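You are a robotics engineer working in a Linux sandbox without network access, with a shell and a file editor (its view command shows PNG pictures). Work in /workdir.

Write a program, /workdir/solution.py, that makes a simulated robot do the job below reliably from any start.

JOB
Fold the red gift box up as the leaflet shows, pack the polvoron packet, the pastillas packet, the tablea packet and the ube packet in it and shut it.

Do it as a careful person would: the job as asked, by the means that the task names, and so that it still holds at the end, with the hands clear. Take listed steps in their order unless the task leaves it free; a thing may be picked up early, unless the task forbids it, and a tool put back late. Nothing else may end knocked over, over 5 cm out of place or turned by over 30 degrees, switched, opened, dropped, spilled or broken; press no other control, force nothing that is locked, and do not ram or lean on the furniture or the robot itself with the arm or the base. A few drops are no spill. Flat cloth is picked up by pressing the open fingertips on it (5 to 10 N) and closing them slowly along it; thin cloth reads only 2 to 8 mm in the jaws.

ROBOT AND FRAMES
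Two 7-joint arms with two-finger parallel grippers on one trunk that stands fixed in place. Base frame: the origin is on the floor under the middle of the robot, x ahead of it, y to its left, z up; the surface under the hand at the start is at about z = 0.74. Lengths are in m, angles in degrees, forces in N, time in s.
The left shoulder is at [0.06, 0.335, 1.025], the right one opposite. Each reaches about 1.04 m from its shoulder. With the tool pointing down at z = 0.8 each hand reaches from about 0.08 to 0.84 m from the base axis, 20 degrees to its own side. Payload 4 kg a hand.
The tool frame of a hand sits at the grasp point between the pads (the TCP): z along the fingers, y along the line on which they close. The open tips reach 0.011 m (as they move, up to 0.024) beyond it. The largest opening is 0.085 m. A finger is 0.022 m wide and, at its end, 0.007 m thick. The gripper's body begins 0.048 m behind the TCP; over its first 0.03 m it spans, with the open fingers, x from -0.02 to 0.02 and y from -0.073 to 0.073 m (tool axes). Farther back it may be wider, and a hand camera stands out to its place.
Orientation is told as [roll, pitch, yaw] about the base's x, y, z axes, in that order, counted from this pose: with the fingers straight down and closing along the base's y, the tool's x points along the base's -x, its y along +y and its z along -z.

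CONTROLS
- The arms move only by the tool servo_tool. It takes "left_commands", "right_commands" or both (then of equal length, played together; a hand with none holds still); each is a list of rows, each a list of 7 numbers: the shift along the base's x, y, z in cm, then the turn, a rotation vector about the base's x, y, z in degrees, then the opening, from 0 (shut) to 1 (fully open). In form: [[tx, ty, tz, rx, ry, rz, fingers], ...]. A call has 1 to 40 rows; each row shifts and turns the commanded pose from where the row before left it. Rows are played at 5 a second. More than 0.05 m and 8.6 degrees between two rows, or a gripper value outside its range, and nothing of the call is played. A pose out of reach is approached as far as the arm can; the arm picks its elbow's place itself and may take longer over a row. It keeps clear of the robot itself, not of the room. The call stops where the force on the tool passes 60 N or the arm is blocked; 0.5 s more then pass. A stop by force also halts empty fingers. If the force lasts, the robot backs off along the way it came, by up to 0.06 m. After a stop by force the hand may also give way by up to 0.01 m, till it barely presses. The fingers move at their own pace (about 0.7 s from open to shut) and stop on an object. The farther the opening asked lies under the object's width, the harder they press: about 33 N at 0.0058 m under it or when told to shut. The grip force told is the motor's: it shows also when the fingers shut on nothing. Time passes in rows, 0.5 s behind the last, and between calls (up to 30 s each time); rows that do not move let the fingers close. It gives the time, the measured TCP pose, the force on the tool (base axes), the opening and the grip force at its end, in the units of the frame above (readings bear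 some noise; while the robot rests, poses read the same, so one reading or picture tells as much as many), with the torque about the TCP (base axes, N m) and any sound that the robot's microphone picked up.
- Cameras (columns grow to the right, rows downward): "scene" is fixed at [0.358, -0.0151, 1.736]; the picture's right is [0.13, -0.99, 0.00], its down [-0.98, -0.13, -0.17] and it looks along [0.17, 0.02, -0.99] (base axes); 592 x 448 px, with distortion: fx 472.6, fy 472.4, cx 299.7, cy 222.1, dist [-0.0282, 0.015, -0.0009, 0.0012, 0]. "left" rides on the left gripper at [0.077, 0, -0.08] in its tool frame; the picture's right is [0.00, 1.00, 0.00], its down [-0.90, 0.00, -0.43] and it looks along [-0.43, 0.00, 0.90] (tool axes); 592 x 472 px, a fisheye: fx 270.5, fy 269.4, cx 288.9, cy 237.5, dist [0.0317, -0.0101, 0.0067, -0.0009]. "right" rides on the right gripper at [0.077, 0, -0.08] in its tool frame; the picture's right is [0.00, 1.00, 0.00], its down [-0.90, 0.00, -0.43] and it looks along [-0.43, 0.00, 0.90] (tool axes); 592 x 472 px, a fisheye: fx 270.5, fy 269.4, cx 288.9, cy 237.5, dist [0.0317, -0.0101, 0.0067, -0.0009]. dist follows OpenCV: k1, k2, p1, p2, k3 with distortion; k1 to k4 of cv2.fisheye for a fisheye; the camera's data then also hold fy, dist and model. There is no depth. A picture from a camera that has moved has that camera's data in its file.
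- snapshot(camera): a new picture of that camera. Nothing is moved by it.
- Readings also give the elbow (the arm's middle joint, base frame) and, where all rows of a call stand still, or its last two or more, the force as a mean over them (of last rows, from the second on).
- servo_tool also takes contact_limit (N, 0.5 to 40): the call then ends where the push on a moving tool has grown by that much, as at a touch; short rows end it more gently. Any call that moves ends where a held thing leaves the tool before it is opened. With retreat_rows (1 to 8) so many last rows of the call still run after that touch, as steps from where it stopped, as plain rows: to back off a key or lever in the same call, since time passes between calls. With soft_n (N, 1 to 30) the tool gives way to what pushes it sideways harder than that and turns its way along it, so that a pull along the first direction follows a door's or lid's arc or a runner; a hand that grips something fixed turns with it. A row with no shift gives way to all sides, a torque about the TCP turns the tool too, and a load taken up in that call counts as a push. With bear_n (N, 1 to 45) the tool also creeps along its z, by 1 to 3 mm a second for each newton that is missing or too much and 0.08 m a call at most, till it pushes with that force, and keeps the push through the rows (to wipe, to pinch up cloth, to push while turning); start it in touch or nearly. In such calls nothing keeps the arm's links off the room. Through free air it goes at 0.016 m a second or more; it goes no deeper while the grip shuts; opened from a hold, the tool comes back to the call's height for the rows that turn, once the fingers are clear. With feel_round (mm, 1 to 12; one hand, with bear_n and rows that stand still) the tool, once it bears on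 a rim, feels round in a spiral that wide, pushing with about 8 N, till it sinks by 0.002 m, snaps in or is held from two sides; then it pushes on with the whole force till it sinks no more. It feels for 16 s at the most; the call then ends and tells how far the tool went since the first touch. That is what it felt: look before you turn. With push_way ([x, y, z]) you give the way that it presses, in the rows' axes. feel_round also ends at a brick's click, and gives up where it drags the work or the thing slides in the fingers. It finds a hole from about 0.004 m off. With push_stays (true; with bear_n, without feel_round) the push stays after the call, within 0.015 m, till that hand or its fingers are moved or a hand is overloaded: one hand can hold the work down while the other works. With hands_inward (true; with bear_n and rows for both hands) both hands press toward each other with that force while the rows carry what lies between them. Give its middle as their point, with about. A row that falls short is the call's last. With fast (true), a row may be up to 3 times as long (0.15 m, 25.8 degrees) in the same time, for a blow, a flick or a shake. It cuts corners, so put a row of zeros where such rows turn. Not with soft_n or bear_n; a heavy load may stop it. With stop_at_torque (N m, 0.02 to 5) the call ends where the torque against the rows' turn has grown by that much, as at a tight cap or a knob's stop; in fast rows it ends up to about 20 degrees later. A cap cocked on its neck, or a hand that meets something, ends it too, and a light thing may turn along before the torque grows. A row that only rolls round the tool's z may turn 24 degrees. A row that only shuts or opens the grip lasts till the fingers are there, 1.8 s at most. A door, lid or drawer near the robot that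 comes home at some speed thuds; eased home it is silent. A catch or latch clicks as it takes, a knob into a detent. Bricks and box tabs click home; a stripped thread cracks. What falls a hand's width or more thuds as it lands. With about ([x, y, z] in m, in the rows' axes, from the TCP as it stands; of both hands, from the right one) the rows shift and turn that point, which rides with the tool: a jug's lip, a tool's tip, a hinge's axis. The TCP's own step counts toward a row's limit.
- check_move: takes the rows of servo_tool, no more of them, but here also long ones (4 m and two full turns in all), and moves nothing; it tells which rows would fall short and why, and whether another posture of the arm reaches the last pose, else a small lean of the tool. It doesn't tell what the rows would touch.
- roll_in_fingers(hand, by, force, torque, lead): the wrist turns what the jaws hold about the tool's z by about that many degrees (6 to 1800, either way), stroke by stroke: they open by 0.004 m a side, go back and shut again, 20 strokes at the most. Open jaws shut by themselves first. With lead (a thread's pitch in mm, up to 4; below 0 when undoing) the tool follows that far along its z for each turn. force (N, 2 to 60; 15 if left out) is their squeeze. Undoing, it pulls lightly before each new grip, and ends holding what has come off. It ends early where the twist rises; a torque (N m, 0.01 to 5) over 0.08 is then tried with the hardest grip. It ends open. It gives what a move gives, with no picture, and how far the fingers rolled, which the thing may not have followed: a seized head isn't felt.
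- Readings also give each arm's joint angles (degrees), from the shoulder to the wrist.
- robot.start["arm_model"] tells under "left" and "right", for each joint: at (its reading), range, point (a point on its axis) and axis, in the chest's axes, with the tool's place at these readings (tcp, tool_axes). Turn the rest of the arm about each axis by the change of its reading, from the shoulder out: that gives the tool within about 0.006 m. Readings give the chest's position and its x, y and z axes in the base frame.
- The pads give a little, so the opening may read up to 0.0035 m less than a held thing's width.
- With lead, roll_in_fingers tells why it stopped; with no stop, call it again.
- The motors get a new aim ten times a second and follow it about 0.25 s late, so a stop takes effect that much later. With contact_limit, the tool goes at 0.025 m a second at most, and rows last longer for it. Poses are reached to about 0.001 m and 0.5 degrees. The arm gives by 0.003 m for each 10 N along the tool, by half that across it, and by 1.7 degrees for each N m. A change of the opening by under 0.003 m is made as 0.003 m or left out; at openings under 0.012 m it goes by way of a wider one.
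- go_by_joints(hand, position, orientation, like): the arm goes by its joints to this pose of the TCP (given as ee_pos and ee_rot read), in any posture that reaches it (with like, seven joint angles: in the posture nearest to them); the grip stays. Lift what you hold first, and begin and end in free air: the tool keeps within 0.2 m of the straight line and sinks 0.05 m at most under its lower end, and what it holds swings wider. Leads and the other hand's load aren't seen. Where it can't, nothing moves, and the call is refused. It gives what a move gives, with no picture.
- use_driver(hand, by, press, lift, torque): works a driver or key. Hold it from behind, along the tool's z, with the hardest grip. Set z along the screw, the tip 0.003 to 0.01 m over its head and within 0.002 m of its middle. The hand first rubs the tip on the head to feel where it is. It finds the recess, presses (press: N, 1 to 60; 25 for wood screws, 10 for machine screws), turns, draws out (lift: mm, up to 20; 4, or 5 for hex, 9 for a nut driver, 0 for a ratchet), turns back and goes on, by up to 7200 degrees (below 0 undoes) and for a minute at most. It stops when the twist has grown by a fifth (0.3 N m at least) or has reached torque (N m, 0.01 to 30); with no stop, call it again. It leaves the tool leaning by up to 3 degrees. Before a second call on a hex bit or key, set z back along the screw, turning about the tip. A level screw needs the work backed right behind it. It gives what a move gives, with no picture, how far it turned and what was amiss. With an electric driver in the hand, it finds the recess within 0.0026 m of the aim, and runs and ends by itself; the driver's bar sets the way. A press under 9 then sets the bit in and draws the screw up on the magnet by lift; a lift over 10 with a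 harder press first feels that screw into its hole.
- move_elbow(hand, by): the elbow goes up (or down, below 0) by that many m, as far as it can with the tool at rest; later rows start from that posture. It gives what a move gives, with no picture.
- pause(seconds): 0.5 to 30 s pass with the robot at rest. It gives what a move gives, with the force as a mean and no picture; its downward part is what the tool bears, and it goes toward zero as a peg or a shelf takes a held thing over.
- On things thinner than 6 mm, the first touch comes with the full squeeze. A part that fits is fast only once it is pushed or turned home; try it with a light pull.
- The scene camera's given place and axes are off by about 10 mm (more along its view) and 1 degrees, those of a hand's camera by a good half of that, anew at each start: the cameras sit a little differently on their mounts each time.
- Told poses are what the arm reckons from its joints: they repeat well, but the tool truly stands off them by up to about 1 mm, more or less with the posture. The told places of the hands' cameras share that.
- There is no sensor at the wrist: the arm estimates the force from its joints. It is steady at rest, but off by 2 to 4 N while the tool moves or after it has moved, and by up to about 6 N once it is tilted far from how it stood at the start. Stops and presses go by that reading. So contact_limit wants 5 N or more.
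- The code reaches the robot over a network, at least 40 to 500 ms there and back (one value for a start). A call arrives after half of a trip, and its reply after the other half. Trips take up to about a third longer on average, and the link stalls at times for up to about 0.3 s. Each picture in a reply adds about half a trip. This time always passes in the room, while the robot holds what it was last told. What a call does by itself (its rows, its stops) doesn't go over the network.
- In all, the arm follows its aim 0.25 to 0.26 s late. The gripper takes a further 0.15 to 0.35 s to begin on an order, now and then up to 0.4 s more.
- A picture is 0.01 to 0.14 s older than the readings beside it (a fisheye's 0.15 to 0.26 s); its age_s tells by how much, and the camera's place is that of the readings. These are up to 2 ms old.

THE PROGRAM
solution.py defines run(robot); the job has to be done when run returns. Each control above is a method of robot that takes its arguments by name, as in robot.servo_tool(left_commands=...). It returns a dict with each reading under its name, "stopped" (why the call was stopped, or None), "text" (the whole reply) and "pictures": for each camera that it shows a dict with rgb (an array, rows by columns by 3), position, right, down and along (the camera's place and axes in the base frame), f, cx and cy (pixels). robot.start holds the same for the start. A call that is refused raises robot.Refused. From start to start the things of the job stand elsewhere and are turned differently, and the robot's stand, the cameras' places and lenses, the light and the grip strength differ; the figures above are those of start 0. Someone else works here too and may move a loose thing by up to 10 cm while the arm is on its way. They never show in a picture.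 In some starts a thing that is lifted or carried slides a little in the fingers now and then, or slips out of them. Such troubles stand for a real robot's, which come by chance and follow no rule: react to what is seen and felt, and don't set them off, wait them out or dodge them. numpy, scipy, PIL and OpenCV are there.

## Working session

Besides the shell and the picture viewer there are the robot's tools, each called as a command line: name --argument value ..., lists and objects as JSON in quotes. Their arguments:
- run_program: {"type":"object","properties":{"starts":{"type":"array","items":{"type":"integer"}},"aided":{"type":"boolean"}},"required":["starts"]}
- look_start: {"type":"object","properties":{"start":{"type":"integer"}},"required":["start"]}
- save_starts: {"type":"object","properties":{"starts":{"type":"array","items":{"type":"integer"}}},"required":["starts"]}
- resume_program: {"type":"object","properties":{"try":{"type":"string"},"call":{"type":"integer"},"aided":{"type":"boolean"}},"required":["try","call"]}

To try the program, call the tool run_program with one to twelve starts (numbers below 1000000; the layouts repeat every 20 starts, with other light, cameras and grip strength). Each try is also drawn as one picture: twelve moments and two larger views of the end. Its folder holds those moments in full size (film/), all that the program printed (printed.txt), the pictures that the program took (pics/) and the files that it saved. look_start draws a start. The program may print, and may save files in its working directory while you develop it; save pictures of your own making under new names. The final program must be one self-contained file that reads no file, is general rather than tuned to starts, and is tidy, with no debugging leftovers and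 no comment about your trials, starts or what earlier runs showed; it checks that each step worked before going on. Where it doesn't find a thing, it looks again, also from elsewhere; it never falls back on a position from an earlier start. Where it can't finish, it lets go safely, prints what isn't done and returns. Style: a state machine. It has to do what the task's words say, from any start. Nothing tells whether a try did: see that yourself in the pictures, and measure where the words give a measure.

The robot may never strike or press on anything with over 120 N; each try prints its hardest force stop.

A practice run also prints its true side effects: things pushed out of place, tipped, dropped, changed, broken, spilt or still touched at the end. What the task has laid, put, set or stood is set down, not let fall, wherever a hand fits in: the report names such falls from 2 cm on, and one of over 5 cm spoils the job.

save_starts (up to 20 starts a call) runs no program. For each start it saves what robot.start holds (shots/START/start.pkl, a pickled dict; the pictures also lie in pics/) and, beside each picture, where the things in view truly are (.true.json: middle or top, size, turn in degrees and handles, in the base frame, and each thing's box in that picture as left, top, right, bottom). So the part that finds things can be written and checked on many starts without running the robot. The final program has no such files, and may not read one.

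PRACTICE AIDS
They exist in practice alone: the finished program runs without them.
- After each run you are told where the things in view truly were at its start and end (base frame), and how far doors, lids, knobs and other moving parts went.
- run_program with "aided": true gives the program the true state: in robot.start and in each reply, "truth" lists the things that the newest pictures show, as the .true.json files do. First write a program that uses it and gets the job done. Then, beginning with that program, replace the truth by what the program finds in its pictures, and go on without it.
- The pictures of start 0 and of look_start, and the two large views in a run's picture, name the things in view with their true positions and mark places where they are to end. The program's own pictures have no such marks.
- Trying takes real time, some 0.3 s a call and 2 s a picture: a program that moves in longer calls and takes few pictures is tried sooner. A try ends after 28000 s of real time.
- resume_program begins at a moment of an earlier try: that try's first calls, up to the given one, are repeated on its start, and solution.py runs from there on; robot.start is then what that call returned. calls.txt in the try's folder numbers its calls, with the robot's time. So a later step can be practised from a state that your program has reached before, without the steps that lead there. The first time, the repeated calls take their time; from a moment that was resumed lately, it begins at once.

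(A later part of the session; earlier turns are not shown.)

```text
truly, parts that move: red gift box right back ear turns from 90 (shut) to 0 (open) degrees: 0 at the start, -10.9 to 159.7 on the way, 89.5 at the end; red gift box right wall top turns from 90 (shut) to 0 (open) degrees: 0 at the start, 0 to 98.3 on the way, 89 at the end; red gift box right outer wall turns from 90 (shut) to 0 (open) degrees: -0 at the start, -0 to 90.4 on the way, 89.6 at the end; red gift box right inner wall turns from 90 (shut) to 0 (open) degrees: 0 at the start, 0 to 100.4 on the way, 90.4 at the end; red gift box right lid wing turns from 90 (shut) to 0 (open) degrees: 0 at the start, -1.3 to 172 on the way, 91.1 at the end; red gift box back wall turns from 90 (shut) to 0 (open) degrees: -0 at the start, -0.7 to 147.6 on the way, 91.2 at the end; red gift box right front ear turns from 90 (shut) to 0 (open) degrees: -0 at the start, -0 to 165.2 on the way, 89.5 at the end; red gift box lid turns from 90 (shut) to 0 (open) degrees: -0 at the start, -42.1 to 91.1 on the way, 91.1 at the end
The box is folded, packed and shut.

start 106: the program ran to its end; ended at 694 s after 340 calls; force stops 0; side effects: none; picture: runs/092_start106/film.png
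truly, at the start (base frame, m): red gift box middle [0.534, -0.063, 0.741], turned -71.0 degrees; polvoron packet middle [0.523, 0.215, 0.751], turned -93.0 degrees; red gift box inside top [0.538, -0.061, 0.743], turned -71.0 degrees; pastillas packet middle [0.631, 0.227, 0.75], turned -77.0 degrees; tablea packet middle [0.49, -0.368, 0.752], turned -122.0 degrees; ube packet middle [0.602, -0.356, 0.749], turned -96.0 degrees; red gift box right front ear middle [0.488, -0.202, 0.741], turned to -0.0 degrees (shut 90.0, open 0.0); red gift box right wall top middle [0.586, -0.214, 0.741], turned to 0.0 degrees (shut 90.0, open 0.0); red gift box right inner wall middle [0.597, -0.246, 0.741], turned to 0.0 degrees (shut 90.0, open 0.0); red gift box right outer wall middle [0.575, -0.181, 0.741], turned to -0.0 degrees (shut 90.0, open 0.0); red gift box front wall middle [0.449, -0.092, 0.741], turned to 0.0 degrees (shut 90.0, open 0.0); red gift box left wall top middle [0.482, 0.088, 0.741], turned to 0.0 degrees (shut 90.0, open 0.0); red gift box left inner wall middle [0.471, 0.121, 0.741], turned to 0.0 degrees (shut 90.0, open 0.0); red gift box left outer wall middle [0.493, 0.055, 0.741], turned to -0.0 degrees (shut 90.0, open 0.0); red gift box left front ear middle [0.412, 0.018, 0.741], turned to -0.0 degrees (shut 90.0, open 0.0); red gift box right back ear middle [0.656, -0.143, 0.741], turned to 0.0 degrees (shut 90.0, open 0.0)
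truly, at the end (base frame, m): red gift box left wall top middle [0.48, 0.086, 0.805], turned to 88.7 degrees (shut 90.0, open 0.0); red gift box right wall top middle [0.478, -0.095, 0.805], turned to 89.1 degrees (shut 90.0, open 0.0); red gift box left outer wall middle [0.48, 0.089, 0.773], turned to 89.6 degrees (shut 90.0, open 0.0); red gift box right outer wall middle [0.477, -0.098, 0.773], turned to 89.6 degrees (shut 90.0, open 0.0); red gift box left lid wing middle [0.481, 0.077, 0.779], turned to 91.6 degrees (shut 90.0, open 0.0); red gift box right lid wing middle [0.478, -0.086, 0.779], turned to 90.9 degrees (shut 90.0, open 0.0); red gift box left inner wall middle [0.48, 0.082, 0.774], turned to 90.6 degrees (shut 90.0, open 0.0); red gift box right inner wall middle [0.478, -0.091, 0.774], turned to 90.3 degrees (shut 90.0, open 0.0); red gift box lid middle [0.479, -0.004, 0.802], turned to 91.2 degrees (shut 90.0, open 0.0); red gift box tuck flap middle [0.423, -0.004, 0.772], turned to 88.3 degrees (shut 90.0, open 0.0); red gift box back wall middle [0.537, -0.005, 0.773], turned to 91.0 degrees (shut 90.0, open 0.0); red gift box front wall middle [0.42, -0.004, 0.773], turned to 89.3 degrees (shut 90.0, open 0.0)
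truly, parts that move: red gift box right front ear turns from 90 (shut) to 0 (open) degrees: -0 at the start, -0 to 164.1 on the way, 89.5 at the end; red gift box right wall top turns from 90 (shut) to 0 (open) degrees: 0 at the start, 0 to 93.2 on the way, 89.1 at the end; red gift box right inner wall turns from 90 (shut) to 0 (open) degrees: 0 at the start, 0 to 108.3 on the way, 90.3 at the end; red gift box right outer wall turns from 90 (shut) to 0 (open) degrees: -0 at the start, -0 to 90.4 on the way, 89.6 at the end; red gift box front wall turns from 90 (shut) to 0 (open) degrees: 0 at the start, 0 to 128 on the way, 89.3 at the end; red gift box left wall top turns from 90 (shut) to 0 (open) degrees: 0 at the start, -0.1 to 98.2 on the way, 88.7 at the end; red gift box left inner wall turns from 90 (shut) to 0 (open) degrees: 0 at the start, -0.1 to 109.6 on the way, 90.6 at the end; red gift box left outer wall turns from 90 (shut) to 0 (open) degrees: -0 at the start, -0 to 90.4 on the way, 89.6 at the end
The box is folded, packed and shut.

start 107: the program ran to its end; ended at 698 s after 346 calls; force stops 0; side effects: none; picture: runs/092_start107/film.png
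truly, at the start (base frame, m): red gift box middle [0.511, -0.038, 0.741], turned -70.0 degrees; polvoron packet middle [0.496, 0.303, 0.751], turned -105.0 degrees; red gift box inside top [0.515, -0.036, 0.743], turned -70.0 degrees; pastillas packet middle [0.646, 0.299, 0.75], turned -88.0 degrees; tablea packet middle [0.495, -0.328, 0.752], turned -54.0 degrees; ube packet middle [0.648, -0.307, 0.749], turned -89.0 degrees; red gift box left inner wall middle [0.444, 0.145, 0.741], turned to 0.0 degrees (shut 90.0, open 0.0); red gift box left wall top middle [0.456, 0.113, 0.741], turned to 0.0 degrees (shut 90.0, open 0.0); red gift box left back ear middle [0.555, 0.102, 0.741], turned to 0.0 degrees (shut 90.0, open 0.0); red gift box left outer wall middle [0.468, 0.08, 0.741], turned to -0.0 degrees (shut 90.0, open 0.0); red gift box left lid wing middle [0.644, 0.123, 0.741], turned to 0.0 degrees (shut 90.0, open 0.0); red gift box left front ear middle [0.387, 0.041, 0.741], turned to -0.0 degrees (shut 90.0, open 0.0); red gift box right front ear middle [0.467, -0.177, 0.741], turned to -0.0 degrees (shut 90.0, open 0.0); red gift box back wall middle [0.596, -0.007, 0.741], turned to -0.0 degrees (shut 90.0, open 0.0); red gift box front wall middle [0.426, -0.069, 0.741], turned to 0.0 degrees (shut 90.0, open 0.0); red gift box lid middle [0.679, 0.024, 0.741], turned to -0.0 degrees (shut 90.0, open 0.0)
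truly, at the end (base frame, m): red gift box right wall top middle [0.491, -0.088, 0.805], turned to 89.6 degrees (shut 90.0, open 0.0); red gift box left wall top middle [0.494, 0.093, 0.805], turned to 88.1 degrees (shut 90.0, open 0.0); red gift box right outer wall middle [0.491, -0.091, 0.773], turned to 89.6 degrees (shut 90.0, open 0.0); red gift box left outer wall middle [0.494, 0.096, 0.773], turned to 89.6 degrees (shut 90.0, open 0.0); red gift box right lid wing middle [0.491, -0.079, 0.779], turned to 92.3 degrees (shut 90.0, open 0.0); red gift box left lid wing middle [0.494, 0.084, 0.779], turned to 91.3 degrees (shut 90.0, open 0.0); red gift box right inner wall middle [0.491, -0.084, 0.774], turned to 89.7 degrees (shut 90.0, open 0.0); red gift box left inner wall middle [0.494, 0.089, 0.774], turned to 91.3 degrees (shut 90.0, open 0.0); red gift box lid middle [0.492, 0.002, 0.802], turned to 91.1 degrees (shut 90.0, open 0.0); red gift box back wall middle [0.551, 0.002, 0.773], turned to 91.2 degrees (shut 90.0, open 0.0); red gift box front wall middle [0.433, 0.003, 0.773], turned to 89.2 degrees (shut 90.0, open 0.0)
truly, parts that move: red gift box left inner wall turns from 90 (shut) to 0 (open) degrees: 0 at the start, 0 to 99.3 on the way, 91.3 at the end; red gift box left wall top turns from 90 (shut) to 0 (open) degrees: 0 at the start, 0 to 98.6 on the way, 88.1 at the end; red gift box left back ear turns from 90 (shut) to 0 (open) degrees: 0 at the start, -12.2 to 159 on the way, 89.5 at the end; red gift box left outer wall turns from 90 (shut) to 0 (open) degrees: -0 at the start, -0 to 90.4 on the way, 89.6 at the end; red gift box left lid wing turns from 90 (shut) to 0 (open) degrees: 0 at the start, -1.1 to 172 on the way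, 91.3 at the end; red gift box left front ear turns from 90 (shut) to 0 (open) degrees: -0 at the start, -0 to 168.1 on the way, 89.5 at the end; red gift box right front ear turns from 90 (shut) to 0 (open) degrees: -0 at the start, -0 to 162.5 on the way, 89.5 at the end; red gift box back wall turns from 90 (shut) to 0 (open) degrees: -0 at the start, -0.9 to 148.2 on the way, 91.2 at the end
The box is folded, packed and shut.

start 108: the program ran to its end; ended at 789 s after 360 calls; force stops 0; side effects: none; picture: runs/092_start108/film.png
truly, at the start (base frame, m): red gift box middle [0.485, -0.081, 0.741], turned -80.0 degrees; polvoron packet middle [0.447, 0.241, 0.751], turned -118.0 degrees; red gift box inside top [0.489, -0.08, 0.743], turned -80.0 degrees; pastillas packet middle [0.568, 0.211, 0.75], turned -94.0 degrees; tablea packet middle [0.443, -0.353, 0.752], turned -104.0 degrees; ube packet middle [0.563, -0.381, 0.749], turned -69.0 degrees; red gift box right inner wall middle [0.52, -0.272, 0.741], turned to 0.0 degrees (shut 90.0, open 0.0); red gift box right wall top middle [0.514, -0.238, 0.741], turned to 0.0 degrees (shut 90.0, open 0.0); red gift box right outer wall middle [0.508, -0.204, 0.741], turned to -0.0 degrees (shut 90.0, open 0.0); red gift box right back ear middle [0.594, -0.179, 0.741], turned to 0.0 degrees (shut 90.0, open 0.0); red gift box right front ear middle [0.419, -0.212, 0.741], turned to -0.0 degrees (shut 90.0, open 0.0); red gift box left wall top middle [0.456, 0.076, 0.741], turned to 0.0 degrees (shut 90.0, open 0.0); red gift box left inner wall middle [0.45, 0.11, 0.741], turned to 0.0 degrees (shut 90.0, open 0.0); red gift box right lid wing middle [0.681, -0.152,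 0.741], turned to 0.0 degrees (shut 90.0, open 0.0); red gift box left outer wall middle [0.463, 0.042, 0.741], turned to -0.0 degrees (shut 90.0, open 0.0); red gift box left front ear middle [0.376, 0.017, 0.741], turned to -0.0 degrees (shut 90.0, open 0.0)
truly, at the end (base frame, m): red gift box middle [0.478, -0.004, 0.741], turned -89.0 degrees; red gift box left wall top middle [0.477, 0.086, 0.805], turned to 89.5 degrees (shut 90.0, open 0.0); red gift box right wall top middle [0.479, -0.094, 0.805], turned to 89.4 degrees (shut 90.0, open 0.0); red gift box left outer wall middle [0.477, 0.089, 0.773], turned to 89.6 degrees (shut 90.0, open 0.0); red gift box right outer wall middle [0.479, -0.098, 0.773], turned to 89.6 degrees (shut 90.0, open 0.0); red gift box left lid wing middle [0.478, 0.077, 0.779], turned to 92.0 degrees (shut 90.0, open 0.0); red gift box left inner wall middle [0.477, 0.082, 0.774], turned to 89.9 degrees (shut 90.0, open 0.0); red gift box right lid wing middle [0.479, -0.085, 0.779], turned to 93.2 degrees (shut 90.0, open 0.0); red gift box right inner wall middle [0.479, -0.091, 0.774], turned to 89.9 degrees (shut 90.0, open 0.0); red gift box lid middle [0.478, -0.004, 0.802], turned to 91.2 degrees (shut 90.0, open 0.0); red gift box back wall middle [0.536, -0.004, 0.773], turned to 91.0 degrees (shut 90.0, open 0.0); red gift box front wall middle [0.419, -0.005, 0.773], turned to 89.3 degrees (shut 90.0, open 0.0); box leaflet middle [0.893, -0.086, 0.873], turned -89.0 degrees
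truly, parts that move: red gift box right inner wall turns from 90 (shut) to 0 (open) degrees: 0 at the start, -0.1 to 109.9 on the way, 89.9 at the end; red gift box right wall top turns from 90 (shut) to 0 (open) degrees: 0 at the start, -0.1 to 98.6 on the way, 89.4 at the end; red gift box right outer wall turns from 90 (shut) to 0 (open) degrees: -0 at the start, -0 to 90.4 on the way, 89.6 at the end; red gift box right back ear turns from 90 (shut) to 0 (open) degrees: 0 at the start, -32.8 to 157.1 on the way, 89.5 at the end; red gift box right front ear turns from 90 (shut) to 0 (open) degrees: -0 at the start, -0 to 163.7 on the way, 89.5 at the end; red gift box left wall top turns from 90 (shut) to 0 (open) degrees: 0 at the start, 0 to 98.2 on the way, 89.5 at the end; red gift box left inner wall turns from 90 (shut) to 0 (open) degrees: 0 at the start, 0 to 109.4 on the way, 89.9 at the end; red gift box right lid wing turns from 90 (shut) to 0 (open) degrees: 0 at the start, -4.1 to 172 on the way, 93.2 at the end
The box is folded, packed and shut.

start 109: the program ran to its end; ended at 687 s after 332 calls; force stops 0; side effects: none; picture: runs/092_start109/film.png
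truly, at the start (base frame, m): red gift box middle [0.433, 0.035, 0.741], turned -105.0 degrees; polvoron packet middle [0.463, 0.344, 0.751], turned -96.0 degrees; red gift box inside top [0.437, 0.034, 0.743], turned -105.0 degrees; pastillas packet middle [0.591, 0.296, 0.75], turned -116.0 degrees; tablea packet middle [0.444, -0.277, 0.752], turned -122.0 degrees; ube packet middle [0.556, -0.255, 0.749], turned -78.0 degrees; red gift box right back ear middle [0.49, -0.1, 0.741], turned to 0.0 degrees (shut 90.0, open 0.0); red gift box right lid wing middle [0.581, -0.112, 0.741], turned to 0.0 degrees (shut 90.0, open 0.0); red gift box right inner wall middle [0.384, -0.153, 0.741], turned to 0.0 degrees (shut 90.0, open 0.0); red gift box right wall top middle [0.393, -0.119, 0.741], turned to 0.0 degrees (shut 90.0, open 0.0); red gift box right outer wall middle [0.402, -0.086, 0.741], turned to -0.0 degrees (shut 90.0, open 0.0); red gift box left inner wall middle [0.482, 0.223, 0.741], turned to 0.0 degrees (shut 90.0, open 0.0); red gift box left wall top middle [0.474, 0.19, 0.741], turned to 0.0 degrees (shut 90.0, open 0.0); red gift box back wall middle [0.521, 0.012, 0.741], turned to -0.0 degrees (shut 90.0, open 0.0); red gift box left outer wall middle [0.465, 0.156, 0.741], turned to -0.0 degrees (shut 90.0, open 0.0); red gift box lid middle [0.607, -0.01, 0.741], turned to -0.0 degrees (shut 90.0, open 0.0)
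truly, at the end (base frame, m): red gift box left wall top middle [0.481, 0.095, 0.805], turned to 88.1 degrees (shut 90.0, open 0.0); red gift box right wall top middle [0.487, -0.085, 0.805], turned to 88.8 degrees (shut 90.0, open 0.0); red gift box left outer wall middle [0.481, 0.098, 0.773], turned to 89.6 degrees (shut 90.0, open 0.0); red gift box right outer wall middle [0.487, -0.089, 0.773], turned to 89.6 degrees (shut 90.0, open 0.0); red gift box right lid wing middle [0.487, -0.076, 0.779], turned to 91.2 degrees (shut 90.0, open 0.0); red gift box left lid wing middle [0.482, 0.086, 0.779], turned to 91.9 degrees (shut 90.0, open 0.0); red gift box left inner wall middle [0.481, 0.091, 0.774], turned to 91.2 degrees (shut 90.0, open 0.0); red gift box right inner wall middle [0.487, -0.081, 0.774], turned to 90.5 degrees (shut 90.0, open 0.0); red gift box lid middle [0.484, 0.005, 0.802], turned to 91.3 degrees (shut 90.0, open 0.0); red gift box back wall middle [0.542, 0.007, 0.773], turned to 91.0 degrees (shut 90.0, open 0.0); red gift box front wall middle [0.425, 0.003, 0.773], turned to 89.3 degrees (shut 90.0, open 0.0); box leaflet middle [0.88, 0.032, 0.873], turned -80.0 degrees
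truly, parts that move: red gift box right back ear turns from 90 (shut) to 0 (open) degrees: 0 at the start, -13.9 to 160.5 on the way, 89.5 at the end; red gift box right lid wing turns from 90 (shut) to 0 (open) degrees: 0 at the start, -1.5 to 172 on the way, 91.2 at the end; red gift box right inner wall turns from 90 (shut) to 0 (open) degrees: 0 at the start, -0.1 to 109.6 on the way, 90.5 at the end; red gift box right wall top turns from 90 (shut) to 0 (open) degrees: 0 at the start, -0.1 to 98.9 on the way, 88.8 at the end; red gift box right outer wall turns from 90 (shut) to 0 (open) degrees: -0 at the start, -0 to 90.4 on the way, 89.6 at the end; red gift box left inner wall turns from 90 (shut) to 0 (open) degrees: 0 at the start, 0 to 109 on the way, 91.2 at the end; red gift box left wall top turns from 90 (shut) to 0 (open) degrees: 0 at the start, -0.1 to 98.9 on the way, 88.1 at the end; red gift box back wall turns from 90 (shut) to 0 (open) degrees: -0 at the start, -0.6 to 148.9 on the way, 91 at the end
The box is folded, packed and shut.
```

View /workdir/dev/a.png

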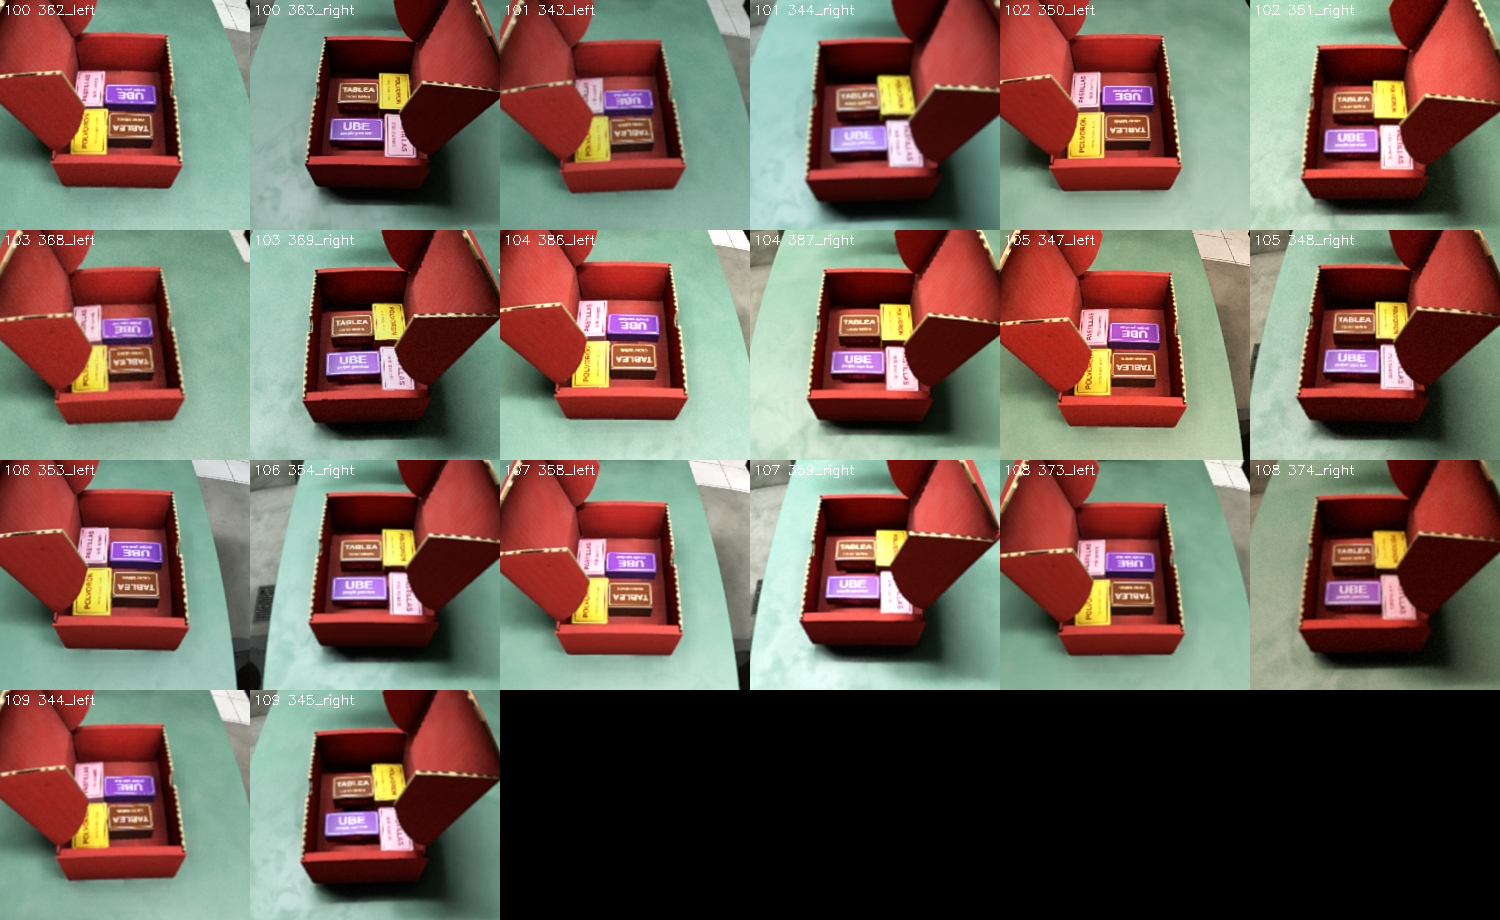

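run_program --starts '[110,111,112,113,114,115,116,117,118,119]'

```text
start 110: the program ran to its end; ended at 705 s after 364 calls; force stops 0; side effects: none; picture: runs/093_start110/film.png
truly, at the start (base frame, m): red gift box middle [0.417, -0.008, 0.741], turned -120.0 degrees; polvoron packet middle [0.422, 0.264, 0.751], turned -91.0 degrees; red gift box inside top [0.421, -0.01, 0.743], turned -120.0 degrees; pastillas packet middle [0.534, 0.246, 0.75], turned -105.0 degrees; tablea packet middle [0.388, -0.314, 0.752], turned -80.0 degrees; ube packet middle [0.511, -0.325, 0.749], turned -77.0 degrees; red gift box left inner wall middle [0.515, 0.16, 0.741], turned to 0.0 degrees (shut 90.0, open 0.0); red gift box left wall top middle [0.498, 0.13, 0.741], turned to 0.0 degrees (shut 90.0, open 0.0); red gift box left outer wall middle [0.48, 0.1, 0.741], turned to -0.0 degrees (shut 90.0, open 0.0); red gift box left front ear middle [0.399, 0.138, 0.741], turned to -0.0 degrees (shut 90.0, open 0.0); red gift box right lid wing middle [0.52, -0.19, 0.741], turned to 0.0 degrees (shut 90.0, open 0.0); red gift box right back ear middle [0.436, -0.153, 0.741], turned to 0.0 degrees (shut 90.0, open 0.0); red gift box left back ear middle [0.553, 0.048, 0.741], turned to 0.0 degrees (shut 90.0, open 0.0); red gift box lid middle [0.572, -0.098, 0.741], turned to -0.0 degrees (shut 90.0, open 0.0); red gift box back wall middle [0.495, -0.053, 0.741], turned to -0.0 degrees (shut 90.0, open 0.0); red gift box tuck flap middle [0.646, -0.141, 0.741], turned to -0.0 degrees (shut 90.0, open 0.0)
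truly, at the end (base frame, m): red gift box left wall top middle [0.478, 0.088, 0.805], turned to 88.5 degrees (shut 90.0, open 0.0); red gift box right wall top middle [0.479, -0.093, 0.805], turned to 89.1 degrees (shut 90.0, open 0.0); red gift box left outer wall middle [0.478, 0.091, 0.773], turned to 89.6 degrees (shut 90.0, open 0.0); red gift box right outer wall middle [0.479, -0.096, 0.773], turned to 89.6 degrees (shut 90.0, open 0.0); red gift box left lid wing middle [0.479, 0.079, 0.779], turned to 91.7 degrees (shut 90.0, open 0.0); red gift box right lid wing middle [0.479, -0.084, 0.779], turned to 90.9 degrees (shut 90.0, open 0.0); red gift box left inner wall middle [0.478, 0.084, 0.774], turned to 90.9 degrees (shut 90.0, open 0.0); red gift box right inner wall middle [0.479, -0.089, 0.774], turned to 90.3 degrees (shut 90.0, open 0.0); red gift box lid middle [0.479, -0.002, 0.802], turned to 91.5 degrees (shut 90.0, open 0.0); red gift box back wall middle [0.537, -0.002, 0.773], turned to 90.8 degrees (shut 90.0, open 0.0); red gift box front wall middle [0.419, -0.003, 0.773], turned to 89.6 degrees (shut 90.0, open 0.0); box leaflet middle [0.849, 0.009, 0.873], turned -88.0 degrees
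truly, parts that move: red gift box left inner wall turns from 90 (shut) to 0 (open) degrees: 0 at the start, 0 to 100.9 on the way, 90.9 at the end; red gift box left wall top turns from 90 (shut) to 0 (open) degrees: 0 at the start, 0 to 98.2 on the way, 88.5 at the end; red gift box left outer wall turns from 90 (shut) to 0 (open) degrees: -0 at the start, -0 to 90.4 on the way, 89.6 at the end; red gift box left front ear turns from 90 (shut) to 0 (open) degrees: -0 at the start, -0 to 163.6 on the way, 89.5 at the end; red gift box right lid wing turns from 90 (shut) to 0 (open) degrees: 0 at the start, -1.6 to 172 on the way, 90.9 at the end; red gift box right back ear turns from 90 (shut) to 0 (open) degrees: 0 at the start, -32.9 to 156.4 on the way, 89.5 at the end; red gift box left back ear turns from 90 (shut) to 0 (open) degrees: 0 at the start, -13.4 to 160.6 on the way, 89.5 at the end; red gift box lid turns from 90 (shut) to 0 (open) degrees: -0 at the start, -43.5 to 91.5 on the way, 91.5 at the end
back: the back ear is not in the fingers
The box is folded, packed and shut.

start 111: the program ran to its end; ended at 773 s after 368 calls; force stops 0; side effects: none; picture: runs/093_start111/film.png
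truly, at the start (base frame, m): red gift box middle [0.429, -0.093, 0.741], turned -86.0 degrees; polvoron packet middle [0.377, 0.235, 0.751], turned -96.0 degrees; red gift box inside top [0.433, -0.093, 0.743], turned -86.0 degrees; pastillas packet middle [0.52, 0.2, 0.75], turned -90.0 degrees; tablea packet middle [0.404, -0.392, 0.752], turned -71.0 degrees; ube packet middle [0.533, -0.369, 0.749], turned -78.0 degrees; red gift box left inner wall middle [0.416, 0.101, 0.741], turned to 0.0 degrees (shut 90.0, open 0.0); red gift box left back ear middle [0.51, 0.029, 0.741], turned to 0.0 degrees (shut 90.0, open 0.0); red gift box left wall top middle [0.418, 0.067, 0.741], turned to 0.0 degrees (shut 90.0, open 0.0); red gift box left lid wing middle [0.601, 0.024, 0.741], turned to 0.0 degrees (shut 90.0, open 0.0); red gift box left outer wall middle [0.42, 0.032, 0.741], turned to -0.0 degrees (shut 90.0, open 0.0); red gift box right wall top middle [0.44, -0.252, 0.741], turned to 0.0 degrees (shut 90.0, open 0.0); red gift box right inner wall middle [0.442, -0.287, 0.741], turned to 0.0 degrees (shut 90.0, open 0.0); red gift box right outer wall middle [0.437, -0.218, 0.741], turned to -0.0 degrees (shut 90.0, open 0.0); red gift box right back ear middle [0.526, -0.203, 0.741], turned to 0.0 degrees (shut 90.0, open 0.0); red gift box right front ear middle [0.348, -0.215, 0.741], turned to -0.0 degrees (shut 90.0, open 0.0)
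truly, at the end (base frame, m): red gift box right wall top middle [0.481, -0.091, 0.805], turned to 88.3 degrees (shut 90.0, open 0.0); red gift box left wall top middle [0.478, 0.09, 0.805], turned to 88.8 degrees (shut 90.0, open 0.0); red gift box right outer wall middle [0.481, -0.094, 0.773], turned to 89.6 degrees (shut 90.0, open 0.0); red gift box left outer wall middle [0.478, 0.093, 0.773], turned to 89.6 degrees (shut 90.0, open 0.0); red gift box right lid wing middle [0.481, -0.083, 0.779], turned to 90.1 degrees (shut 90.0, open 0.0); red gift box left lid wing middle [0.479, 0.08, 0.779], turned to 92.4 degrees (shut 90.0, open 0.0); red gift box right inner wall middle [0.481, -0.087, 0.774], turned to 91.0 degrees (shut 90.0, open 0.0); red gift box left inner wall middle [0.478, 0.086, 0.774], turned to 90.5 degrees (shut 90.0, open 0.0); red gift box lid middle [0.48, -0.001, 0.802], turned to 91.3 degrees (shut 90.0, open 0.0); red gift box back wall middle [0.538, 0.0, 0.773], turned to 91.0 degrees (shut 90.0, open 0.0); red gift box tuck flap middle [0.423, -0.002, 0.772], turned to 88.3 degrees (shut 90.0, open 0.0); red gift box front wall middle [0.42, -0.002, 0.773], turned to 89.4 degrees (shut 90.0, open 0.0); box leaflet middle [0.824, -0.041, 0.873], turned -81.0 degrees
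truly, parts that move: red gift box left inner wall turns from 90 (shut) to 0 (open) degrees: 0 at the start, 0 to 110.5 on the way, 90.5 at the end; red gift box left back ear turns from 90 (shut) to 0 (open) degrees: 0 at the start, -10.4 to 160.8 on the way, 89.5 at the end; red gift box left wall top turns from 90 (shut) to 0 (open) degrees: 0 at the start, 0 to 98.5 on the way, 88.8 at the end; red gift box left lid wing turns from 90 (shut) to 0 (open) degrees: 0 at the start, -1.4 to 172 on the way, 92.4 at the end; red gift box left outer wall turns from 90 (shut) to 0 (open) degrees: -0 at the start, -0 to 90.4 on the way, 89.6 at the end; red gift box right wall top turns from 90 (shut) to 0 (open) degrees: 0 at the start, 0 to 98.6 on the way, 88.3 at the end; red gift box right inner wall turns from 90 (shut) to 0 (open) degrees: 0 at the start, 0 to 110.4 on the way, 91 at the end; red gift box right outer wall turns from 90 (shut) to 0 (open) degrees: -0 at the start, -0 to 90.4 on the way, 89.6 at the end
The box is folded, packed and shut.

start 112: the program ran to its end; ended at 680 s after 347 calls; force stops 0; side effects: none; picture: runs/093_start112/film.png
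truly, at the start (base frame, m): red gift box middle [0.429, 0.021, 0.741], turned -61.0 degrees; polvoron packet middle [0.406, 0.324, 0.751], turned -89.0 degrees; red gift box inside top [0.433, 0.023, 0.743], turned -61.0 degrees; pastillas packet middle [0.547, 0.298, 0.75], turned -68.0 degrees; tablea packet middle [0.416, -0.26, 0.752], turned -84.0 degrees; ube packet middle [0.52, -0.262, 0.749], turned -93.0 degrees; red gift box right inner wall middle [0.523, -0.149, 0.741], turned to 0.0 degrees (shut 90.0, open 0.0); red gift box right wall top middle [0.506, -0.119, 0.741], turned to 0.0 degrees (shut 90.0, open 0.0); red gift box right outer wall middle [0.489, -0.088, 0.741], turned to -0.0 degrees (shut 90.0, open 0.0); red gift box right front ear middle [0.407, -0.123, 0.741], turned to -0.0 degrees (shut 90.0, open 0.0); red gift box right back ear middle [0.563, -0.038, 0.741], turned to 0.0 degrees (shut 90.0, open 0.0); red gift box front wall middle [0.35, -0.022, 0.741], turned to 0.0 degrees (shut 90.0, open 0.0); red gift box right lid wing middle [0.638, 0.016, 0.741], turned to 0.0 degrees (shut 90.0, open 0.0); red gift box left lid wing middle [0.537, 0.2, 0.741], turned to 0.0 degrees (shut 90.0, open 0.0); red gift box left back ear middle [0.452, 0.166, 0.741], turned to 0.0 degrees (shut 90.0, open 0.0); red gift box back wall middle [0.509, 0.065, 0.741], turned to -0.0 degrees (shut 90.0, open 0.0)
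truly, at the end (base frame, m): red gift box middle [0.492, 0.003, 0.741], turned -91.0 degrees; red gift box right wall top middle [0.49, -0.087, 0.805], turned to 86.2 degrees (shut 90.0, open 0.0); red gift box left wall top middle [0.494, 0.093, 0.805], turned to 85.7 degrees (shut 90.0, open 0.0); red gift box right outer wall middle [0.49, -0.091, 0.773], turned to 89.6 degrees (shut 90.0, open 0.0); red gift box left outer wall middle [0.494, 0.096, 0.773], turned to 89.6 degrees (shut 90.0, open 0.0); red gift box left lid wing middle [0.495, 0.084, 0.779], turned to 91.0 degrees (shut 90.0, open 0.0); red gift box right inner wall middle [0.49, -0.083, 0.774], turned to 93.1 degrees (shut 90.0, open 0.0); red gift box right lid wing middle [0.491, -0.078, 0.779], turned to 93.3 degrees (shut 90.0, open 0.0); red gift box left inner wall middle [0.494, 0.089, 0.774], turned to 93.6 degrees (shut 90.0, open 0.0); red gift box lid middle [0.493, 0.003, 0.802], turned to 91.2 degrees (shut 90.0, open 0.0); red gift box back wall middle [0.551, 0.002, 0.773], turned to 91.1 degrees (shut 90.0, open 0.0); red gift box front wall middle [0.433, 0.004, 0.773], turned to 89.3 degrees (shut 90.0, open 0.0); box leaflet middle [0.863, 0.0, 0.873], turned -94.0 degrees
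truly, parts that move: red gift box right inner wall turns from 90 (shut) to 0 (open) degrees: 0 at the start, -0.1 to 109.9 on the way, 93.1 at the end; red gift box right wall top turns from 90 (shut) to 0 (open) degrees: 0 at the start, -0.1 to 98.8 on the way, 86.2 at the end; red gift box right outer wall turns from 90 (shut) to 0 (open) degrees: -0 at the start, -0 to 90.4 on the way, 89.6 at the end; red gift box right front ear turns from 90 (shut) to 0 (open) degrees: -0 at the start, -0 to 162.8 on the way, 89.5 at the end; red gift box right back ear turns from 90 (shut) to 0 (open) degrees: 0 at the start, -14.2 to 160.4 on the way, 89.5 at the end; red gift box front wall turns from 90 (shut) to 0 (open) degrees: 0 at the start, 0 to 128.4 on the way, 89.3 at the end; red gift box right lid wing turns from 90 (shut) to 0 (open) degrees: 0 at the start, -1 to 170.8 on the way, 93.3 at the end; red gift box left lid wing turns from 90 (shut) to 0 (open) degrees: 0 at the start, -1.6 to 171.4 on the way, 91 at the end
flaps: the tuck flap is not in the fingers
The box is folded, packed and shut.

start 113: the program ran to its end; ended at 720 s after 352 calls; force stops 0; side effects: none; picture: runs/093_start113/film.png
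truly, at the start (base frame, m): red gift box middle [0.485, 0.007, 0.741], turned -73.0 degrees; polvoron packet middle [0.427, 0.299, 0.751], turned -102.0 degrees; red gift box inside top [0.489, 0.008, 0.743], turned -73.0 degrees; pastillas packet middle [0.563, 0.249, 0.75], turned -120.0 degrees; tablea packet middle [0.451, -0.318, 0.752], turned -115.0 degrees; ube packet middle [0.607, -0.337, 0.749], turned -78.0 degrees; red gift box right inner wall middle [0.541, -0.179, 0.741], turned to 0.0 degrees (shut 90.0, open 0.0); red gift box right wall top middle [0.531, -0.146, 0.741], turned to 0.0 degrees (shut 90.0, open 0.0); red gift box right outer wall middle [0.521, -0.113, 0.741], turned to -0.0 degrees (shut 90.0, open 0.0); red gift box right front ear middle [0.433, -0.13, 0.741], turned to -0.0 degrees (shut 90.0, open 0.0); red gift box left outer wall middle [0.45, 0.127, 0.741], turned to -0.0 degrees (shut 90.0, open 0.0); red gift box left wall top middle [0.44, 0.16, 0.741], turned to 0.0 degrees (shut 90.0, open 0.0); red gift box left inner wall middle [0.43, 0.193, 0.741], turned to 0.0 degrees (shut 90.0, open 0.0); red gift box left front ear middle [0.367, 0.093, 0.741], turned to -0.0 degrees (shut 90.0, open 0.0); red gift box left back ear middle [0.538, 0.144, 0.741], turned to 0.0 degrees (shut 90.0, open 0.0); red gift box right back ear middle [0.604, -0.079, 0.741], turned to 0.0 degrees (shut 90.0, open 0.0)
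truly, at the end (base frame, m): red gift box left wall top middle [0.478, 0.085, 0.805], turned to 89.7 degrees (shut 90.0, open 0.0); red gift box right wall top middle [0.477, -0.095, 0.805], turned to 87.8 degrees (shut 90.0, open 0.0); red gift box left outer wall middle [0.478, 0.088, 0.773], turned to 89.6 degrees (shut 90.0, open 0.0); red gift box right outer wall middle [0.477, -0.099, 0.773], turned to 89.6 degrees (shut 90.0, open 0.0); red gift box left lid wing middle [0.479, 0.076, 0.779], turned to 91.3 degrees (shut 90.0, open 0.0); red gift box right lid wing middle [0.478, -0.087, 0.779], turned to 91.0 degrees (shut 90.0, open 0.0); red gift box left inner wall middle [0.478, 0.081, 0.774], turned to 89.6 degrees (shut 90.0, open 0.0); red gift box right inner wall middle [0.477, -0.091, 0.774], turned to 91.6 degrees (shut 90.0, open 0.0); red gift box lid middle [0.478, -0.005, 0.802], turned to 91.1 degrees (shut 90.0, open 0.0); red gift box tuck flap middle [0.421, -0.005, 0.772], turned to 88.5 degrees (shut 90.0, open 0.0); red gift box back wall middle [0.536, -0.005, 0.773], turned to 91.2 degrees (shut 90.0, open 0.0); red gift box front wall middle [0.418, -0.005, 0.773], turned to 89.2 degrees (shut 90.0, open 0.0)
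truly, parts that move: red gift box right inner wall turns from 90 (shut) to 0 (open) degrees: 0 at the start, 0 to 109.6 on the way, 91.6 at the end; red gift box right wall top turns from 90 (shut) to 0 (open) degrees: 0 at the start, -0.1 to 97.8 on the way, 87.8 at the end; red gift box right outer wall turns from 90 (shut) to 0 (open) degrees: -0 at the start, -0 to 90.4 on the way, 89.6 at the end; red gift box right front ear turns from 90 (shut) to 0 (open) degrees: -0 at the start, -0 to 164.7 on the way, 89.5 at the end; red gift box left outer wall turns from 90 (shut) to 0 (open) degrees: -0 at the start, -0 to 90.4 on the way, 89.6 at the end; red gift box left wall top turns from 90 (shut) to 0 (open) degrees: 0 at the start, 0 to 98.9 on the way, 89.7 at the end; red gift box left inner wall turns from 90 (shut) to 0 (open) degrees: 0 at the start, 0 to 109.2 on the way, 89.6 at the end; red gift box left front ear turns from 90 (shut) to 0 (open) degrees: -0 at the start, -0 to 161.3 on the way, 89.5 at the end
The box is folded, packed and shut.

start 114: the program ran to its end; ended at 682 s after 336 calls; force stops 0; side effects: none; picture: runs/093_start114/film.png
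truly, at the start (base frame, m): red gift box middle [0.506, 0.009, 0.741], turned -81.0 degrees; polvoron packet middle [0.524, 0.308, 0.751], turned -90.0 degrees; red gift box inside top [0.51, 0.009, 0.743], turned -81.0 degrees; pastillas packet middle [0.651, 0.298, 0.75], turned -64.0 degrees; tablea packet middle [0.496, -0.282, 0.752], turned -84.0 degrees; ube packet middle [0.629, -0.246, 0.749], turned -93.0 degrees; red gift box left wall top middle [0.481, 0.166, 0.741], turned to 0.0 degrees (shut 90.0, open 0.0); red gift box left inner wall middle [0.475, 0.2, 0.741], turned to 0.0 degrees (shut 90.0, open 0.0); red gift box left outer wall middle [0.486, 0.132, 0.741], turned to -0.0 degrees (shut 90.0, open 0.0); red gift box left back ear middle [0.576, 0.138, 0.741], turned to 0.0 degrees (shut 90.0, open 0.0); red gift box right front ear middle [0.437, -0.12, 0.741], turned to -0.0 degrees (shut 90.0, open 0.0); red gift box left front ear middle [0.4, 0.109, 0.741], turned to -0.0 degrees (shut 90.0, open 0.0); red gift box right outer wall middle [0.527, -0.115, 0.741], turned to -0.0 degrees (shut 90.0, open 0.0); red gift box right wall top middle [0.532, -0.149, 0.741], turned to 0.0 degrees (shut 90.0, open 0.0); red gift box left lid wing middle [0.667, 0.142, 0.741], turned to 0.0 degrees (shut 90.0, open 0.0); red gift box right inner wall middle [0.538, -0.183, 0.741], turned to 0.0 degrees (shut 90.0, open 0.0)
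truly, at the end (base frame, m): red gift box left wall top middle [0.488, 0.083, 0.805], turned to 88.8 degrees (shut 90.0, open 0.0); red gift box right wall top middle [0.487, -0.097, 0.805], turned to 85.5 degrees (shut 90.0, open 0.0); red gift box left outer wall middle [0.488, 0.087, 0.773], turned to 89.6 degrees (shut 90.0, open 0.0); red gift box right outer wall middle [0.487, -0.1, 0.773], turned to 89.6 degrees (shut 90.0, open 0.0); red gift box left lid wing middle [0.489, 0.075, 0.779], turned to 91.3 degrees (shut 90.0, open 0.0); red gift box left inner wall middle [0.488, 0.08, 0.774], turned to 90.6 degrees (shut 90.0, open 0.0); red gift box right lid wing middle [0.487, -0.088, 0.779], turned to 90.9 degrees (shut 90.0, open 0.0); red gift box right inner wall middle [0.487, -0.093, 0.774], turned to 93.9 degrees (shut 90.0, open 0.0); red gift box lid middle [0.488, -0.007, 0.802], turned to 91.2 degrees (shut 90.0, open 0.0); red gift box back wall middle [0.546, -0.007, 0.773], turned to 91.1 degrees (shut 90.0, open 0.0); red gift box tuck flap middle [0.431, -0.006, 0.772], turned to 88.4 degrees (shut 90.0, open 0.0); red gift box front wall middle [0.428, -0.006, 0.773], turned to 89.2 degrees (shut 90.0, open 0.0)
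truly, parts that move: red gift box left wall top turns from 90 (shut) to 0 (open) degrees: 0 at the start, 0 to 98.9 on the way, 88.8 at the end; red gift box left inner wall turns from 90 (shut) to 0 (open) degrees: 0 at the start, 0 to 109.8 on the way, 90.6 at the end; red gift box left outer wall turns from 90 (shut) to 0 (open) degrees: -0 at the start, -0 to 90.4 on the way, 89.6 at the end; red gift box left back ear turns from 90 (shut) to 0 (open) degrees: 0 at the start, -31.8 to 155.3 on the way, 89.5 at the end; red gift box right front ear turns from 90 (shut) to 0 (open) degrees: -0 at the start, -0.1 to 162.3 on the way, 89.5 at the end; red gift box left front ear turns from 90 (shut) to 0 (open) degrees: -0 at the start, -0 to 165.5 on the way, 89.5 at the end; red gift box right outer wall turns from 90 (shut) to 0 (open) degrees: -0 at the start, -0 to 90.4 on the way, 89.6 at the end; red gift box right wall top turns from 90 (shut) to 0 (open) degrees: 0 at the start, 0 to 98.5 on the way, 85.5 at the end
The box is folded, packed and shut.

start 115: the program ran to its end; ended at 710 s after 335 calls; force stops 0; side effects: none; picture: runs/093_start115/film.png
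truly, at the start (base frame, m): red gift box middle [0.446, -0.003, 0.741], turned -51.0 degrees; polvoron packet middle [0.454, 0.28, 0.751], turned -105.0 degrees; red gift box inside top [0.449, -0.001, 0.743], turned -51.0 degrees; pastillas packet middle [0.594, 0.297, 0.75], turned -82.0 degrees; tablea packet middle [0.47, -0.318, 0.752], turned -94.0 degrees; ube packet middle [0.572, -0.293, 0.749], turned -99.0 degrees; red gift box right wall top middle [0.546, -0.128, 0.741], turned to 0.0 degrees (shut 90.0, open 0.0); red gift box right inner wall middle [0.568, -0.155, 0.741], turned to 0.0 degrees (shut 90.0, open 0.0); red gift box right front ear middle [0.449, -0.15, 0.741], turned to -0.0 degrees (shut 90.0, open 0.0); red gift box right outer wall middle [0.524, -0.101, 0.741], turned to -0.0 degrees (shut 90.0, open 0.0); red gift box right back ear middle [0.588, -0.038, 0.741], turned to 0.0 degrees (shut 90.0, open 0.0); red gift box front wall middle [0.376, -0.06, 0.741], turned to 0.0 degrees (shut 90.0, open 0.0); red gift box left back ear middle [0.443, 0.143, 0.741], turned to 0.0 degrees (shut 90.0, open 0.0); red gift box left wall top middle [0.346, 0.121, 0.741], turned to 0.0 degrees (shut 90.0, open 0.0); red gift box left lid wing middle [0.521, 0.191, 0.741], turned to 0.0 degrees (shut 90.0, open 0.0); red gift box left outer wall middle [0.368, 0.094, 0.741], turned to -0.0 degrees (shut 90.0, open 0.0)
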